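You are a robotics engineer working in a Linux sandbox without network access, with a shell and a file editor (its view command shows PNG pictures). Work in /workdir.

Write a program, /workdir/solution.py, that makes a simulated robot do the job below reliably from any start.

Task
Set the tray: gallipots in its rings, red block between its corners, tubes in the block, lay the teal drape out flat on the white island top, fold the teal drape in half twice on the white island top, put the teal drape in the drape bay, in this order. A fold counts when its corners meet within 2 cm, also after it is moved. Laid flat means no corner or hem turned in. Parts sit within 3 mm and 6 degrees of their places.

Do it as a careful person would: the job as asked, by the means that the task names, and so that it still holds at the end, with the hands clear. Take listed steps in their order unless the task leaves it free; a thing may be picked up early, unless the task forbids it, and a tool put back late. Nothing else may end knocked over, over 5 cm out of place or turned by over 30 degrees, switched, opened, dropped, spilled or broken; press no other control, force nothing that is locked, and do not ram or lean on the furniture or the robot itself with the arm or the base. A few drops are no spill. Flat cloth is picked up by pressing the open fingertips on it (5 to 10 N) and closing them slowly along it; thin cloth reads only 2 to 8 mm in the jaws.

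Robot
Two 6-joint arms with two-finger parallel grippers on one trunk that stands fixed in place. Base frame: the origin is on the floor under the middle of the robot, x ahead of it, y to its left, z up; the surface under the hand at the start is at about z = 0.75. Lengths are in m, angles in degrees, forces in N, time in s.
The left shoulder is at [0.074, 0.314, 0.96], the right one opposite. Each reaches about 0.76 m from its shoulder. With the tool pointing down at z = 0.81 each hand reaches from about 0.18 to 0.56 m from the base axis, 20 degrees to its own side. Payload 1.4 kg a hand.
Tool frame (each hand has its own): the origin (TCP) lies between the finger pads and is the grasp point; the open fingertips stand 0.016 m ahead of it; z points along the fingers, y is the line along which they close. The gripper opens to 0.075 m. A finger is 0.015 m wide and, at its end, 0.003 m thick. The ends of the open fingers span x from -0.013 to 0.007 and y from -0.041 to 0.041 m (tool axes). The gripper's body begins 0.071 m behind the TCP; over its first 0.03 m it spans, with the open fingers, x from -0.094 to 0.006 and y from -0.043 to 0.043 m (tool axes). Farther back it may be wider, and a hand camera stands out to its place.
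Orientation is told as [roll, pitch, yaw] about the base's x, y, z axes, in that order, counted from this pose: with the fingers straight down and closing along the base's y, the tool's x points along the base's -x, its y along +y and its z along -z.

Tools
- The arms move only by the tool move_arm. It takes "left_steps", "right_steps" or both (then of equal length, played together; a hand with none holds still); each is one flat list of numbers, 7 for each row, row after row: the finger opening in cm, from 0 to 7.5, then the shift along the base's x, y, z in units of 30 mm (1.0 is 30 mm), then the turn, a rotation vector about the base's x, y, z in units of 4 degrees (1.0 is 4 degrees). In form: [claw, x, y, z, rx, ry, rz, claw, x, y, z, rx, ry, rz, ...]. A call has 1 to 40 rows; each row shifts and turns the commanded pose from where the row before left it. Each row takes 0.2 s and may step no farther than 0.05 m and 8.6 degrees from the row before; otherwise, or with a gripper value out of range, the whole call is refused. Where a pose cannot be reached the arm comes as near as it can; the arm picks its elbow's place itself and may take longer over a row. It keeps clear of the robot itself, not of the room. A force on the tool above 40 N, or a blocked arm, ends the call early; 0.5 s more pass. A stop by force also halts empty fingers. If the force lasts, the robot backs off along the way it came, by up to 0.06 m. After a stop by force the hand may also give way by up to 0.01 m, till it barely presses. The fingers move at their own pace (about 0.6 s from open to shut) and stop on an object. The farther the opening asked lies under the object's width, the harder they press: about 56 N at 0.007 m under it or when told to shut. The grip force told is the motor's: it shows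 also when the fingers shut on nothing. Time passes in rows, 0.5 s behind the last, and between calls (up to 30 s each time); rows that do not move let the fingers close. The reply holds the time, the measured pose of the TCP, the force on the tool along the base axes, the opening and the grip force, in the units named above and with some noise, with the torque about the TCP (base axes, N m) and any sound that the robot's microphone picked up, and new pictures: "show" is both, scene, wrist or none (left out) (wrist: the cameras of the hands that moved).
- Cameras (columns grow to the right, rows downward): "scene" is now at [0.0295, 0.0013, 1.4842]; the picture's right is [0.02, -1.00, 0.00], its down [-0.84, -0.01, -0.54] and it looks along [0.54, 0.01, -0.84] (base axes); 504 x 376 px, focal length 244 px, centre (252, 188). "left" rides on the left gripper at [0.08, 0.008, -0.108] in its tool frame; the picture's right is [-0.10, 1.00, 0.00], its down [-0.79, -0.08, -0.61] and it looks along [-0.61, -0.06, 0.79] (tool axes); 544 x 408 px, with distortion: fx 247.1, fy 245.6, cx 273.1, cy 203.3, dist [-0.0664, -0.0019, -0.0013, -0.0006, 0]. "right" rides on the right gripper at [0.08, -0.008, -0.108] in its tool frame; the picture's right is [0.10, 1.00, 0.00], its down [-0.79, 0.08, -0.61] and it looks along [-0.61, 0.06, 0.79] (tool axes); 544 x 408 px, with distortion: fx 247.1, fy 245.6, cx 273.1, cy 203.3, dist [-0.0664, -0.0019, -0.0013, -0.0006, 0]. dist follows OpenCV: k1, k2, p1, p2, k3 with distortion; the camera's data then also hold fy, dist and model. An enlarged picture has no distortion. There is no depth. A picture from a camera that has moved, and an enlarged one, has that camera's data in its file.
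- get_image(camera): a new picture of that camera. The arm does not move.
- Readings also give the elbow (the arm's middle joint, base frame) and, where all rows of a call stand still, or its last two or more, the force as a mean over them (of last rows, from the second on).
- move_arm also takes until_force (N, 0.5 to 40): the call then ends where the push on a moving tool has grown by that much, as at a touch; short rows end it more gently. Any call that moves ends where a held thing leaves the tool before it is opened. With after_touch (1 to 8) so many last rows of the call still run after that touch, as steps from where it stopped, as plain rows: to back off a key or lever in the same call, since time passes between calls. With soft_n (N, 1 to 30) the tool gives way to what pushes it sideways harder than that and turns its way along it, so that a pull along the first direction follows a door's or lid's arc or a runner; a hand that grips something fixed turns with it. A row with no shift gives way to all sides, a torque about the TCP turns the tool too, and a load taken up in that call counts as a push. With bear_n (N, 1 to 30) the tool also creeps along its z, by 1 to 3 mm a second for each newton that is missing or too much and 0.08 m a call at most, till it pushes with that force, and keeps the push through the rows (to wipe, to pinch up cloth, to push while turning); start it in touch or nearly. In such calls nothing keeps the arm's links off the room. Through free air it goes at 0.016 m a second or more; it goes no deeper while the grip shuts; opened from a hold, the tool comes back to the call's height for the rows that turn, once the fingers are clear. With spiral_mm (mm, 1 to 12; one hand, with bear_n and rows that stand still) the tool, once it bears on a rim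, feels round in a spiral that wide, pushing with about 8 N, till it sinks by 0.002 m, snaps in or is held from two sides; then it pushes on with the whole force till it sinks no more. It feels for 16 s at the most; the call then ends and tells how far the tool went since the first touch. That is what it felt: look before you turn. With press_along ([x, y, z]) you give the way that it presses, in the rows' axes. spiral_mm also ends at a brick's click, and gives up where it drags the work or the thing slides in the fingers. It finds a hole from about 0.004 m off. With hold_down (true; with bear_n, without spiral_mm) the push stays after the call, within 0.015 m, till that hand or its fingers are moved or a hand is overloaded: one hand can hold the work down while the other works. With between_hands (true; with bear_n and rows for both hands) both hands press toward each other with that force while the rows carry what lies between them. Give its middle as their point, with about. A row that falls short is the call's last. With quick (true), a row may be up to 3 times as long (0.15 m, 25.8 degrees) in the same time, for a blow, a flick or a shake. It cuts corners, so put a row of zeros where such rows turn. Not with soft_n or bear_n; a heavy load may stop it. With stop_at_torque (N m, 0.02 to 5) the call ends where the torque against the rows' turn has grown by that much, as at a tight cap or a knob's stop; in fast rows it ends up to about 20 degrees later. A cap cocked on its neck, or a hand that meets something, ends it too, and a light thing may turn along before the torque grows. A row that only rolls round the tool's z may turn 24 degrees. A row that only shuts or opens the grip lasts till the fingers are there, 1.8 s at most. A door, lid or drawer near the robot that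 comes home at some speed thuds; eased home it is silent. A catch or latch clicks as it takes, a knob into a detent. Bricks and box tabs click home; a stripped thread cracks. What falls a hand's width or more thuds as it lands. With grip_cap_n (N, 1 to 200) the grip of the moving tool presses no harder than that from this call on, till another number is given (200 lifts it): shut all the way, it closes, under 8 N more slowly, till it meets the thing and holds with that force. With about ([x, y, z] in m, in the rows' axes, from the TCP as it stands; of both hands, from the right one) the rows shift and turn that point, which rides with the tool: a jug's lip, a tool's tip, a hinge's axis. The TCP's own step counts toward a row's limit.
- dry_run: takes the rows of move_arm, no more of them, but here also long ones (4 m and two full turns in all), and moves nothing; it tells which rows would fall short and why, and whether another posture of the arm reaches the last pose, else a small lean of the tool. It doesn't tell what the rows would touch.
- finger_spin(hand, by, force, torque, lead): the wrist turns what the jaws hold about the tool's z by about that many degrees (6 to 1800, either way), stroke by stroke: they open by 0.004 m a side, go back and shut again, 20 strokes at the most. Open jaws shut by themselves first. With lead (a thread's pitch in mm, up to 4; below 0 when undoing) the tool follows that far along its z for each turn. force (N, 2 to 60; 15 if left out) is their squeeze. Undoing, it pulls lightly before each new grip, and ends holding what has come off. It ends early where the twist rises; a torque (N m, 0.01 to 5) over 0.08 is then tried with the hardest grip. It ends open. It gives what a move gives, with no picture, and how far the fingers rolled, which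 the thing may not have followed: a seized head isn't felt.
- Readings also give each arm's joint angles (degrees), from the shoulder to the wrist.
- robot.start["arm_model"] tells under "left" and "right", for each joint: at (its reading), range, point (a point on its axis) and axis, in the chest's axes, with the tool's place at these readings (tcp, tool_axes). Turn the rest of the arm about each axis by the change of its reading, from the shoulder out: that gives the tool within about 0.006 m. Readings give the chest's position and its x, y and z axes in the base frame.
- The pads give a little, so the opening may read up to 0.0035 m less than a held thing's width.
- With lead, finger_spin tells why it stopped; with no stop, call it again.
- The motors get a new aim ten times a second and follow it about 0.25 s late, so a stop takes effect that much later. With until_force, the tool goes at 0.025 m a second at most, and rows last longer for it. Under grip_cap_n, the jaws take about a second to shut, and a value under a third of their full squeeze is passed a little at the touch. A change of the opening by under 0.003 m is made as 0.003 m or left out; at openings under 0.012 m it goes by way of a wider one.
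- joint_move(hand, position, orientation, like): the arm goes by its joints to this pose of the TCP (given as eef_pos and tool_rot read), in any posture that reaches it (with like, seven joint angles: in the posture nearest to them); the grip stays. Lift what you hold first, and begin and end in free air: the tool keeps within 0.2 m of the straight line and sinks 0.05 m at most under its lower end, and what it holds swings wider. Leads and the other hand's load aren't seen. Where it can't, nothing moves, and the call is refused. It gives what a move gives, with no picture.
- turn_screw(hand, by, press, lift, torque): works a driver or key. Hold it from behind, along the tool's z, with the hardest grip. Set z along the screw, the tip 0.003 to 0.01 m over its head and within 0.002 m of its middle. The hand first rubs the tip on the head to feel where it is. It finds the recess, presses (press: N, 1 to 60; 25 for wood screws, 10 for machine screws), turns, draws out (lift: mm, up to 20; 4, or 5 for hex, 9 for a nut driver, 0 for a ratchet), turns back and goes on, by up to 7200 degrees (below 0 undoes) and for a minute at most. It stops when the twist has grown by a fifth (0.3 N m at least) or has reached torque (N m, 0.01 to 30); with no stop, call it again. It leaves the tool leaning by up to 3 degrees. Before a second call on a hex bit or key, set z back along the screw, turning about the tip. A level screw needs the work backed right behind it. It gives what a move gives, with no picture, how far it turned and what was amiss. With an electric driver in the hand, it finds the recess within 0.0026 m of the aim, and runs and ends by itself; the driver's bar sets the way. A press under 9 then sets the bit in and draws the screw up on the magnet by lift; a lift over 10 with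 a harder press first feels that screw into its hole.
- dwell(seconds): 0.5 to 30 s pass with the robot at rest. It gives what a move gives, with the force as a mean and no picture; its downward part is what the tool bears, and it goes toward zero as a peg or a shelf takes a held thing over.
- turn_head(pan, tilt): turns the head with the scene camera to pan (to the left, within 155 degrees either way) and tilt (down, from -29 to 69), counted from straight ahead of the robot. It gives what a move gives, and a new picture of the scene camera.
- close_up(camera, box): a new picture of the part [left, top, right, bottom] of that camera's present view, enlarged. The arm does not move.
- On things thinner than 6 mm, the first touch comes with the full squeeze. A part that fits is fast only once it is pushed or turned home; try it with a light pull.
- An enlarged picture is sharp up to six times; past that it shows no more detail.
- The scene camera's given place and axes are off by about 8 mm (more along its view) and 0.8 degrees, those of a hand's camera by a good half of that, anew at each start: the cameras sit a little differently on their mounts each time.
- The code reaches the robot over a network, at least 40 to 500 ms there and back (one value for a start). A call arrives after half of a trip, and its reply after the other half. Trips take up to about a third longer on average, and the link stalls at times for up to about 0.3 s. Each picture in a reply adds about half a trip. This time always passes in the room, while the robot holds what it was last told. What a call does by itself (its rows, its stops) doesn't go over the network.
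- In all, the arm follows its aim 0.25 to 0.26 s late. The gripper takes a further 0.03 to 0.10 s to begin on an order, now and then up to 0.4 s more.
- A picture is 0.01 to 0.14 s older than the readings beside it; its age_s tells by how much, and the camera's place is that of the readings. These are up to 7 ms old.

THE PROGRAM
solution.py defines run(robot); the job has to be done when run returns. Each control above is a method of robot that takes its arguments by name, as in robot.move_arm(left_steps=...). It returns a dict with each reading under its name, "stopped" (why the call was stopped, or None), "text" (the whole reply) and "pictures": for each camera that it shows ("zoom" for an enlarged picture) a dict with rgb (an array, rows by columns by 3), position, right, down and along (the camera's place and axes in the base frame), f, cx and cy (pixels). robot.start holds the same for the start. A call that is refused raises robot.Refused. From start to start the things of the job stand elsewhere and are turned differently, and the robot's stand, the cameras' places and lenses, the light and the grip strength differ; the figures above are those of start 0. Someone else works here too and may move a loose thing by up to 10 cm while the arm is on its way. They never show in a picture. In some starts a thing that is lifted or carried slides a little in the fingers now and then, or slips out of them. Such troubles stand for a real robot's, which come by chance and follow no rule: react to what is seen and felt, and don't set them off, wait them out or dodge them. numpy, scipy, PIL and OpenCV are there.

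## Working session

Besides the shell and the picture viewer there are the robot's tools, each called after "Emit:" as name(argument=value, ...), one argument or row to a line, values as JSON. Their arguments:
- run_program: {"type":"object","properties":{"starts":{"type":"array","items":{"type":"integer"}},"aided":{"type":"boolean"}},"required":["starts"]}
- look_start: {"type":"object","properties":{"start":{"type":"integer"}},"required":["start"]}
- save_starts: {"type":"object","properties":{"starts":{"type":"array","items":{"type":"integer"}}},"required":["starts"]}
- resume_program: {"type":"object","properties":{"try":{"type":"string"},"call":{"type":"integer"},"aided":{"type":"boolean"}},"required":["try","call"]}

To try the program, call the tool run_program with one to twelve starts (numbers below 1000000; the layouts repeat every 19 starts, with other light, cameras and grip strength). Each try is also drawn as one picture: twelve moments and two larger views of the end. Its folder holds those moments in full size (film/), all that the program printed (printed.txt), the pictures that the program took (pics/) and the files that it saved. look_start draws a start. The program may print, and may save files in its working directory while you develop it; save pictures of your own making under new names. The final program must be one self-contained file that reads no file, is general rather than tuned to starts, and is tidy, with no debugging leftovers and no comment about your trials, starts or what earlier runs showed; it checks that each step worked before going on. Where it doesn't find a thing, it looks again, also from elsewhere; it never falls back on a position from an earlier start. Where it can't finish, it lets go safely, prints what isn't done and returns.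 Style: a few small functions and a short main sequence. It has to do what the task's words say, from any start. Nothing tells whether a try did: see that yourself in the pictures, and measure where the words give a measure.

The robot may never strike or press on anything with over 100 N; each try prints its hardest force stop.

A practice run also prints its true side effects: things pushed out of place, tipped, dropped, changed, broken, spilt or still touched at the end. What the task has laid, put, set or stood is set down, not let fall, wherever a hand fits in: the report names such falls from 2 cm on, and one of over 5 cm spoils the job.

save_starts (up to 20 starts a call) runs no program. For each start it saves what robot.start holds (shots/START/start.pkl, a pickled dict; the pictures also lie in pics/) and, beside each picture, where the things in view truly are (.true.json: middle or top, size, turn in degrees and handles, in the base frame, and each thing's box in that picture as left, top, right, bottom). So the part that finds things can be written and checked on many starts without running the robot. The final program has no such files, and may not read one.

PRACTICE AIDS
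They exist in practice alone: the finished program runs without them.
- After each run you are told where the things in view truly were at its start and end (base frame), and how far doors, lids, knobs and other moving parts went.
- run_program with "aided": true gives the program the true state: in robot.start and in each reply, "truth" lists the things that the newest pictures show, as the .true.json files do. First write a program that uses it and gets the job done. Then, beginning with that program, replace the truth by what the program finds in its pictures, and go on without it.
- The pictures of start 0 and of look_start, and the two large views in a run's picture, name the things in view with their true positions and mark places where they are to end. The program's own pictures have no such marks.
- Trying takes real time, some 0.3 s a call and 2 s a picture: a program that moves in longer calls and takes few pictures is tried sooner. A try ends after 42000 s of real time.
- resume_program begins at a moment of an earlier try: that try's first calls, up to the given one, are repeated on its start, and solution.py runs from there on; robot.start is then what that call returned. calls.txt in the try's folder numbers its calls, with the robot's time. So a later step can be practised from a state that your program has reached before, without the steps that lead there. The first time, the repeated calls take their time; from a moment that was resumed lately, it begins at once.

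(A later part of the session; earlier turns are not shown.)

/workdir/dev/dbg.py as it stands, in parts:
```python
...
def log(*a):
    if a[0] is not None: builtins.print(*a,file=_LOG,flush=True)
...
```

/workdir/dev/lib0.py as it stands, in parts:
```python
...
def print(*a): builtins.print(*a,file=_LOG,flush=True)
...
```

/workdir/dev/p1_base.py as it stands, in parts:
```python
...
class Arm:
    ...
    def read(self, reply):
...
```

```bash
cd /workdir && ls runs | sed 's/_start.*//' | uniq -c | tail -30; ls runs/094_start0; cat tmp/k.sh; for r in 094 093; do for d in runs/${r}_start*; do echo $d $(grep -E "NOTE (scoop|release)" $d/log.txt | sed -n 4,6p | sed 's/NOTE //; s/ //g' | tr '\n' ' ') $(grep -m1 -E "NOTE (key \[|fold_once)" $d/log.txt | sed 's/ //g'); done; done
```

```text
      8 065
      1 066
      1 067
      1 068
      1 069
      6 070
      1 071
      1 072
      1 073
      1 074
      6 075
      8 076
      6 077
      6 078
      1 079
     12 080
      8 081
      1 082
      1 083
      1 084
      1 085
      1 086
      1 087
      1 088
      1 089
      1 090
      1 091
      1 092
     12 093
     10 094
calls.txt
film
film.png
fold_again.pkl
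fold_once.pkl
lay_flat.pkl
log.txt
pics
printed.txt
set_tubes.pkl
solution.py
stow.pkl
turned.pkl
view_000.pkl
view_002.pkl
view_003.pkl
view_005.pkl
view_007.pkl
view_009.pkl
view_011.pkl
view_014.pkl
view_016.pkl
view_018.pkl
view_020.pkl
view_022.pkl
view_023.pkl
view_025.pkl
view_033.pkl
view_043.pkl
view_048.pkl
view_053.pkl
view_054.pkl
view_055.pkl
view_056.pkl
view_058.pkl
view_064.pkl
view_070.pkl
view_071.pkl
view_073.pkl
view_074.pkl
view_076.pkl
view_077.pkl
view_080.pkl
view_085.pkl
view_086.pkl
view_087.pkl
view_088.pkl
view_089.pkl
view_090.pkl
view_103.pkl
view_104.pkl
view_105.pkl
view_112.pkl
view_113.pkl
view_115.pkl
view_121.pkl
view_122.pkl
view_126.pkl
view_130.pkl
view_131.pkl
view_132.pkl
view_134.pkl
view_138.pkl
view_139.pkl
view_143.pkl
view_147.pkl
view_148.pkl
view_150.pkl
view_151.pkl
view_153.pkl
view_154.pkl
view_156.pkl
view_157.pkl
view_161.pkl
view_166.pkl
view_167.pkl
view_168.pkl
view_169.pkl
view_189.pkl
view_190.pkl
view_197.pkl
view_198.pkl
view_200.pkl
view_211.pkl
view_215.pkl
view_216.pkl
#!/bin/bash
# k.sh RUN.. : one-line digest of reports
cd /workdir; for r in "$@"; do for d in $(ls -dv runs/$r*); do echo -n "${d#runs/}: "; grep -E "^NOTE .*(max [0-9]|FAILED)|^NOTE (layers|key|trace)|DUMP|stopped" $d/log.txt | grep -v "NOTE lay_flat\|left the\|blunt .0 0 0 0" | sed -E "s/NOTE (key )?//; s/DUMP [a-z0-9_]* at call /@/; s/, / /g; s/ \| .* (stopped in)/ \1/; s/\[\(.run.*\((.[a-z_]*. [0-9]*)\) \((.[a-z_]*. [0-9]*)\) \((.[a-z_]*. [0-9]*)\)\]/\1 \2 \3/; s/'//g; s/\] \[/,/g; s/\[\[/[/; s/\]\]/]/; s/  */ /g; s/trace corner/c/" | cut -c1-150 | tr '\n' ';' ; echo; done; done
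runs/094_start0 scoopright0.0027taken0.0337reach0.0142 scoopleft0.0023taken0.0362reach0.0143 release[([-46,-17,28],'took',[36,14],'z',[0.11,-0.0,-0.99],'y',[0.99,0.0,0.11]),([-36,18,28],'took',[34,14],'z',[-0.4,-0.01,-0.92],'y',[0.92,-0.0,-0.4])] NOTEfold_once[[-3,-6,10],[-7,4,15]]max17
runs/094_start1 scoopright0.0032taken0.0329reach0.013 scoopleft0.0022taken0.0326reach0.0147 release[([-43,-18,27],'took',[33,15],'z',[0.1,0.0,-0.99],'y',[0.99,0.02,0.1]),([-37,17,27],'took',[33,13],'z',[-0.3,-0.0,-0.95],'y',[0.95,0.02,-0.3])] NOTEfold_once[[9,-6,7],[-8,3,15]]max17
runs/094_start12 scoopright0.0023taken0.0325reach0.0138 scoopleft0.0023taken0.0345reach0.0151 release[([-46,-16,25],'took',[35,15],'z',[-0.1,0.0,-1.0],'y',[1.0,-0.01,-0.1]),([-37,19,23],'took',[33,14],'z',[-0.41,-0.0,-0.91],'y',[0.91,-0.01,-0.41])] NOTEkey[[-55,3,4],[-54,5,4]]max55
runs/094_start14 scoopright0.0029taken0.0328reach0.0144 scoopleft0.0029taken0.0342reach0.0129 release[([-43,-15,26],'took',[34,13],'z',[0.41,-0.11,-0.9],'y',[0.91,0.01,0.42]),([-36,20,27],'took',[33,14],'z',[-0.3,0.01,-0.95],'y',[0.95,0.0,-0.3])] NOTEkey[[-50,-1,3],[-61,1,4]]max61
runs/094_start15 scoopright0.0023taken0.0344reach0.0144 scoopleft0.0023taken0.0323reach0.0134 release[([-44,-15,29],'took',[32,13],'z',[0.3,-0.1,-0.95],'y',[0.95,-0.0,0.3]),([-39,19,28],'took',[34,14],'z',[-0.3,0.01,-0.95],'y',[0.95,-0.01,-0.3])] NOTEkey[[-54,-1,4],[-60,0,4]]max60
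runs/094_start3 scoopright0.0027taken0.0341reach0.0137 scoopleft0.0023taken0.0337reach0.015 release[([-43,-18,29],'took',[34,15],'z',[0.01,0.0,-1.0],'y',[1.0,0.0,0.01]),([-38,19,25],'took',[34,14],'z',[-0.4,-0.0,-0.92],'y',[0.92,0.01,-0.4])] NOTEfold_once[[-4,-5,8],[-10,7,17]]max20
runs/094_start4 scoopright0.0023taken0.0341reach0.0128 scoopleft0.0025taken0.0349reach0.0127 release[([-44,-17,29],'took',[35,13],'z',[0.4,-0.0,-0.92],'y',[0.92,-0.01,0.4]),([-40,19,26],'took',[34,13],'z',[-0.21,0.01,-0.98],'y',[0.98,-0.01,-0.21])] NOTEkey[[-53,3,3],[-59,4,4]]max59
runs/094_start5 scoopright0.0027taken0.0333reach0.0135 scoopleft0.0027taken0.0335reach0.0149 release[([-45,-18,28],'took',[33,15],'z',[0.09,0.0,-1.0],'y',[1.0,0.01,0.09]),([-36,18,28],'took',[33,13],'z',[-0.2,0.0,-0.98],'y',[0.98,0.01,-0.2])] NOTEfold_once[[3,-4,10],[-2,6,16]]max17
runs/094_start7 scoopright0.0024taken0.0328reach0.0148 scoopleft0.0022taken0.034reach0.0149 release[([-44,-19,27],'took',[34,15],'z',[0.09,-0.0,-1.0],'y',[1.0,-0.0,0.09]),([-36,18,27],'took',[33,15],'z',[-0.29,0.0,-0.96],'y',[0.96,-0.0,-0.29])] NOTEkey[[-55,1,3],[-55,2,4]]max55
runs/094_start9 scoopright0.0029taken0.0339reach0.0149 scoopleft0.0027taken0.0343reach0.0127 release[([-45,-16,27],'took',[34,13],'z',[0.4,-0.1,-0.91],'y',[0.91,-0.01,0.41]),([-39,21,25],'took',[34,15],'z',[-0.31,0.01,-0.95],'y',[0.95,0.0,-0.31])] NOTEfold_once[[-6,-6,16],[-2,5,13]]max18
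runs/093_start0 scoopright0.002taken0.033reach0.0148 scoopleft0.0027taken0.0341reach0.0113 release[([-40,-15,28],'took',[34,11],'z',[0.11,-0.0,-0.99],'y',[0.99,0.0,0.11]),([-39,20,26],'took',[33,15],'z',[-0.39,-0.0,-0.92],'y',[0.92,0.0,-0.39])] NOTEfold_once[[-53,-2,4],[-30,26,28]]max53
runs/093_start1 scoopright0.0026taken0.0321reach0.014 scoopleft0.0029taken0.0347reach0.0146 release[([-43,-19,28],'took',[35,15],'z',[0.1,-0.0,-0.99],'y',[0.99,0.02,0.1]),([-39,18,29],'took',[32,14],'z',[-0.41,-0.01,-0.91],'y',[0.91,0.02,-0.41])] NOTEfold_once[[-54,-1,4],[-57,-1,4]]max57
runs/093_start10 scoopright0.0029taken0.0334reach0.0126 scoopleft0.0026taken0.0334reach0.0123 release[([-41,-14,26],'took',[33,12],'z',[0.41,-0.0,-0.91],'y',[0.91,0.0,0.41]),([-39,18,28],'took',[33,13],'z',[-0.21,-0.0,-0.98],'y',[0.98,0.0,-0.21])] NOTEfold_once[[8,-7,11],[-2,3,15]]max15
runs/093_start11 scoopright0.0029taken0.0312reach0.0153 scoopleft0.0028taken0.0357reach0.0145 release[([-43,-17,28],'took',[36,14],'z',[-0.1,0.01,-1.0],'y',[1.0,-0.0,-0.1]),([-38,21,27],'took',[31,15],'z',[-0.4,-0.0,-0.92],'y',[0.92,-0.0,-0.4])] NOTEfold_once[[1,-4,8],[-7,6,16]]max18
runs/093_start13 scoopright0.0022taken0.0327reach0.0131 scoopleft0.003taken0.0338reach0.0131 release[([-41,-18,28],'took',[34,13],'z',[-0.1,0.0,-0.99],'y',[0.99,0.02,-0.1]),([-42,17,26],'took',[33,13],'z',[-0.4,-0.01,-0.92],'y',[0.92,0.02,-0.4])] NOTEfold_once[[4,-5,7],[-6,4,17]]max18
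runs/093_start14 scoopleft0.0026taken0.0329reach0.0124 scoopright0.0026taken0.0321reach0.0154 release[([299,-96,776],'took',[33,12],'z',[0.41,-0.02,-0.91],'y',[0.91,0.01,0.41]),([300,-426,778],'took',[32,15],'z',[0.5,0.0,-0.87],'y',[0.87,-0.0,0.5])] NOTEfold_once[[8,-10,9],[-4,4,15]]max16
runs/093_start2 scoopright0.0029taken0.0322reach0.0152 scoopleft0.0027taken0.0358reach0.0154 release[([-43,-19,28],'took',[36,15],'z',[0.31,0.0,-0.95],'y',[0.95,0.01,0.31]),([-38,19,28],'took',[32,15],'z',[-0.31,0.01,-0.95],'y',[0.95,-0.01,-0.31])] NOTEfold_once[[1,-5,12],[-3,4,14]]max14
runs/093_start3 scoopright0.0023taken0.0338reach0.0144 scoopleft0.0023taken0.033reach0.0149 release[([-41,-19,27],'took',[33,15],'z',[0.0,0.0,-1.0],'y',[1.0,0.01,0.0]),([-41,18,25],'took',[34,14],'z',[-0.39,-0.0,-0.92],'y',[0.92,0.0,-0.39])] NOTEfold_once[[-2,-5,9],[-11,8,18]]max22
runs/093_start4 scoopright0.0023taken0.0338reach0.0132 scoopleft0.0023taken0.0321reach0.012 release[([-41,-15,27],'took',[32,12],'z',[0.4,0.01,-0.92],'y',[0.92,0.01,0.4]),([-44,19,25],'took',[34,13],'z',[-0.21,-0.0,-0.98],'y',[0.98,0.01,-0.21])] NOTEfold_once[[-53,-2,2],[-57,0,4]]max57
runs/093_start5 scoopleft0.0027taken0.0352reach0.017 scoopright0.0027taken0.0316reach0.0141 release[([322,45,779],'took',[35,17],'z',[0.59,-0.0,-0.81],'y',[0.81,0.0,0.59]),([319,-282,779],'took',[32,14],'z',[0.51,0.0,-0.86],'y',[0.86,0.0,0.51])]
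runs/093_start6 scoopright0.0023taken0.0339reach0.0133 scoopleft0.0023taken0.0337reach0.0149 release[([-41,-17,28],'took',[34,15],'z',[0.1,0.0,-0.99],'y',[0.99,-0.01,0.1]),([-43,19,22],'took',[34,13],'z',[-0.31,0.0,-0.95],'y',[0.95,-0.01,-0.31])] NOTEfold_once[[1,-5,10],[-3,6,15]]max16
runs/093_start9 scoopright0.0027taken0.0326reach0.0161 scoopleft0.0023taken0.033reach0.016 release[([-40,-21,29],'took',[33,16],'z',[0.4,-0.1,-0.91],'y',[0.92,0.02,0.4]),([-43,22,26],'took',[33,16],'z',[-0.31,-0.0,-0.95],'y',[0.95,0.01,-0.31])] NOTEfold_once[[7,-8,12],[-2,3,11]]max16
```

```bash
cd /workdir
cat > tmp/f2.py <<'E'
import sys,re,glob,ast,numpy as np
for r in sys.argv[1:]:
  for d in sorted(glob.glob(f'/workdir/runs/{r}*'),key=lambda s:int(s.split('start')[1])):
    L=open(d+'/log.txt').read().split('\n')
    e=[i for i,l in enumerate(L) if l.startswith('NOTE fold_again') or l.startswith('NOTE fold_strip')]
    if not e: continue
    i=max(k for k in range(e[0]) if L[k].startswith('NOTE release'))
    dr=lambda k:np.array(ast.literal_eval(L[k][6:L[k].index(']]')+2]))
    pre=dr(max(k for k in range(i) if L[k].startswith('DRAPE'))); post=dr(max(k for k in range(e[0]) if L[k].startswith('DRAPE')))
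    rel=ast.literal_eval(L[i][13:])
    fr=[l[10:].replace(' ','') for l in L[i-22:i] if l.startswith('NOTE free')]
    print(d.split('/')[-1],'D',pre[3][:2],'L',rel[0][0],rel[0][4],'R',rel[1][0],rel[1][4],'pre B',pre[1]-pre[3],'C',pre[2]-pre[3],'post B',post[1]-post[3],'C',post[2]-post[3],'dD',(post[3]-pre[3])[:2]); print('    ',fr)
E
python3 tmp/f2.py 093 094
```

```text
093_start1 D [ 450 -217] L [-32, -28, 12] [-0.12, -0.42, -0.9] R [-31, 27, 15] [-0.51, 0.45, -0.73] pre B [-28 153   1] C [-26   9  16] post B [-67 141   1] C [-27  -1   1] dD [53  5]
     ['right([-20,29],[-13,-13])', 'leftNone', 'right([3,-1],[-10,-14])', 'left([19,-3],[106,16])', 'right([0,-1],[-10,-15])', 'left([-2,-1],[44,29])']
093_start2 D [ 454 -283] L [-28, -28, 17] [0.01, -0.41, -0.91] R [-30, 24, 17] [-0.38, 0.41, -0.83] pre B [-24  14  37] C [-27   8  35] post B [-2  9  3] C [-8  4  6] dD [38  5]
     ['right([-10,13],[3,-3])', 'leftNone', 'right([4,-1],[7,-4])', 'left([8,-3],[7,193])', 'right([1,-1],[8,-5])', 'left([-1,1],[6,194])']
093_start4 D [ 443 -265] L [-27, -32, 18] [-0.07, -0.43, -0.9] R [-30, 25, 16] [-0.47, 0.42, -0.78] pre B [-96 178  12] C [-22  14  16] post B [-133  161    7] C [-13   9   4] dD [47  5]
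     ['right([-23,33],[-9,4])', 'leftNone', 'right([3,-1],[-6,3])', 'left([21,-7],[148,35])', 'right([1,0],[-6,3])', 'left([-2,1],[121,24])']
093_start6 D [ 475 -240] L [-27, -28, 15] [-0.07, -0.41, -0.91] R [-31, 23, 17] [-0.38, 0.39, -0.84] pre B [-22  13  38] C [-28   3  27] post B [0 7 7] C [-11   1   8] dD [39  5]
     ['right([-7,8],[-9,-4])', 'leftNone', 'right([3,-1],[-6,-5])', 'left([13,-3],[-10,191])', 'right([1,0],[-5,-5])', 'left([-1,0],[-13,191])']
093_start10 D [ 471 -263] L [-28, -26, 15] [0.0, -0.41, -0.91] R [-29, 25, 15] [-0.44, 0.42, -0.79] pre B [-20   8  33] C [-22   2  31] post B [3 7 3] C [0 4 3] dD [1 1]
     ['right([-6,22],[-11,-11])', 'leftNone', 'right([2,-1],[-9,-12])', 'left([6,3],[-11,181])', 'right([0,1],[-9,-11])', 'left([0,1],[-11,182])']
093_start11 D [ 448 -214] L [-24, -33, 17] [-0.15, -0.45, -0.88] R [-32, 26, 19] [-0.48, 0.41, -0.78] pre B [-38  15  20] C [-39  10  20] post B [ 1 14  2] C [-7 12  8] dD [47 10]
     ['right([-36,19],[-5,-2])', 'leftNone', 'right([2,0],[-3,-2])', 'left([37,-4],[13,193])', 'right([2,0],[-2,-2])', 'left([-1,2],[12,195])']
094_start0 D [ 461 -267] L [-28, -33, 15] [0.01, -0.41, -0.91] R [-28, 18, 18] [-0.37, 0.41, -0.83] pre B [-24  -8  33] C [-24  -7  37] post B [-2 -8  3] C [-4 -7  9] dD [56 10]
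     ['right([-18,24],[-19,0])', 'leftNone', 'right([5,-3],[-8,-4])', 'left([6,4],[-2,192])', 'right([3,0],[-6,-5])', 'left([0,1],[-3,193])']
094_start3 D [ 474 -296] L [-26, -35, 17] [0.03, -0.41, -0.91] R [-29, 15, 15] [-0.48, 0.38, -0.79] pre B [-19   0  31] C [-20  -8  33] post B [-1  3  3] C [-2 -8  7] dD [45  9]
     ['right([-20,15],[-33,10])', 'leftNone', 'right([3,-1],[-28,5])', 'left([2,-3],[-32,197])', 'right([1,-1],[-26,4])', 'left([4,0],[-28,198])']
094_start4 D [ 430 -265] L [-35, -31, 13] [-0.06, -0.42, -0.9] R [-25, 23, 17] [-0.46, 0.5, -0.73] pre B [-44 151   2] C [-24  -9  20] post B [-43 152   2] C [-15 -12   2] dD [-1 -1]
     ['right([-19,33],[-1,4])', 'leftNone', 'right([1,0],[-5,-3])', 'left([12,0],[113,30])', 'right([0,0],[-5,-3])', 'left([-2,1],[82,42])']
094_start5 D [ 466 -256] L [-25, -35, 15] [-0.07, -0.41, -0.91] R [-29, 15, 17] [-0.41, 0.38, -0.83] pre B [-20 -17  31] C [-21 -14  33] post B [  5 -10   3] C [  1 -10   5] dD [57  6]
     ['right([-16,31],[-13,-2])', 'leftNone', 'right([4,-3],[-10,-9])', 'left([-3,-1],[-28,183])', 'right([2,-1],[-8,-10])', 'left([-1,0],[-29,183])']
094_start7 D [ 475 -285] L [-26, -34, 18] [0.1, -0.41, -0.91] R [-29, 16, 16] [-0.38, 0.4, -0.83] pre B [-19 -11  40] C [-20  -6  45] post B [ 16 -14   0] C [ 11 -14   3] dD [11  3]
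     ['right([-7,11],[-12,-8])', 'left([3,-1],[-21,184])', 'right([1,-1],[-12,-8])', 'left([0,0],[-21,184])', 'right([0,-1],[-11,-10])', 'left([0,0],[-21,184])']
094_start9 D [ 447 -320] L [-26, -34, 17] [0.18, -0.4, -0.9] R [-28, 16, 16] [-0.36, 0.41, -0.84] pre B [-19 -12  32] C [-22 -16  31] post B [  5 -10   0] C [  1 -13   4] dD [52  5]
     ['right([-26,21],[-12,-6])', 'leftNone', 'right([4,-2],[-8,-8])', 'left([13,-1],[2,189])', 'right([2,0],[-7,-8])', 'left([-1,0],[1,189])']
094_start12 D [ 467 -318] L [-27, -32, 18] [0.17, -0.42, -0.89] R [-27, 21, 18] [-0.35, 0.43, -0.83] pre B [-29  -9  34] C [-30  -6  34] post B [ -7 -17   0] C [-12 -13   8] dD [48 -1]
     ['right([-9,-1],[-9,1])', 'leftNone', 'right([5,-2],[-6,0])', 'left([10,-1],[11,192])', 'right([2,-1],[-4,-1])', 'left([1,1],[12,193])']
094_start14 D [ 442 -328] L [-31, -35, 17] [0.16, -0.45, -0.88] R [-30, 22, 17] [-0.43, 0.45, -0.78] pre B [-25   4  29] C [-25 -10  35] post B [ 4  8 26] C [ 3  2 30] dD [27 -5]
     ['right([-30,25],[-20,4])', 'leftNone', 'right([3,-2],[-16,3])', 'left([25,-5],[14,197])', 'right([2,-4],[-6,7])', 'left([-1,0],[13,197])']
094_start15 D [ 464 -344] L [-27, -32, 17] [0.26, -0.45, -0.85] R [-28, 19, 15] [-0.34, 0.43, -0.84] pre B [-19 -14  40] C [-21 -10  41] post B [ 22 -20   0] C [ 16 -18   2] dD [11  1]
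     ['right([-14,4],[-16,-1])', 'leftNone', 'right([3,0],[-13,-1])', 'left([15,-2],[-1,189])', 'right([2,-1],[-10,-2])', 'left([1,2],[0,191])']
```

```bash
cd /workdir && cat tmp/pk.sh; cat tmp/vm.py; for s in 0 7 12 14 15 3; do grep -B3 "NOTE fold_again" runs/094_start$s/log.txt | grep PEEK; grep -B3 "NOTE stow" runs/094_start$s/log.txt | grep PEEK; done
```

```text
#!/bin/bash
# pk.sh cols scale RUN.. : montage of the PEEK pictures
cd /workdir; c=$1; s=$2; shift 2; a=""; for r in "$@"; do for d in runs/$r*; do n=$(grep -E "^PEEK$W " $d/log.txt | sed 's/.* //' | paste -sd,); [ -n "$n" ] && a="$a $(echo ${d#runs/} | sed 's/_start/_/'):$n"; done; done; python3 tmp/vm.py $c $s $a > /dev/null
# vm.py cols scale run:n run:n ... (n may be 'z' for all scene zooms after call 24, 'last')
exec(open('/workdir/tmp/dev.py').read())
cols,sc=int(sys.argv[1]),float(sys.argv[2]); ims=[]
for a in sys.argv[3:]:
    run,ns=a.split(':'); run=glob.glob(f'/workdir/runs/{run.replace("_","_start")}')[0].split('/')[-1]
    for n in ns.split(','):
        V=views(run)
        if n=='z': L=[k for k in V if k>24 and lv(run,k).d['side'] is None and lv(run,k).lens[0,0]>300]
        elif n=='w': L=[k for k in V if k>24 and lv(run,k).d['side']]
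        elif n[0]=='-': L=[V[int(n)]]
        else: L=[int(n)]
        for k in L:
            im=cv2.resize(bgr(lv(run,k)),None,fx=sc,fy=sc,interpolation=cv2.INTER_AREA); cv2.putText(im,f'{a.split(":")[0]}#{k}',(3,12),0,0.42,(0,0,255)); ims.append(im)
tile(ims,cols)
PEEK 167
PEEK 216
PEEK 176
PEEK 221
PEEK 188
PEEK 232
PEEK 190
PEEK 239
PEEK 184
PEEK 231
PEEK 175
PEEK 221
```

```bash
cd /workdir && python3 tmp/vm.py 4 0.72 094_0:167,216 094_7:176,221 094_12:188,232 094_14:190,239 094_15:184,231 094_3:175,221
```

```text
(no output)
```

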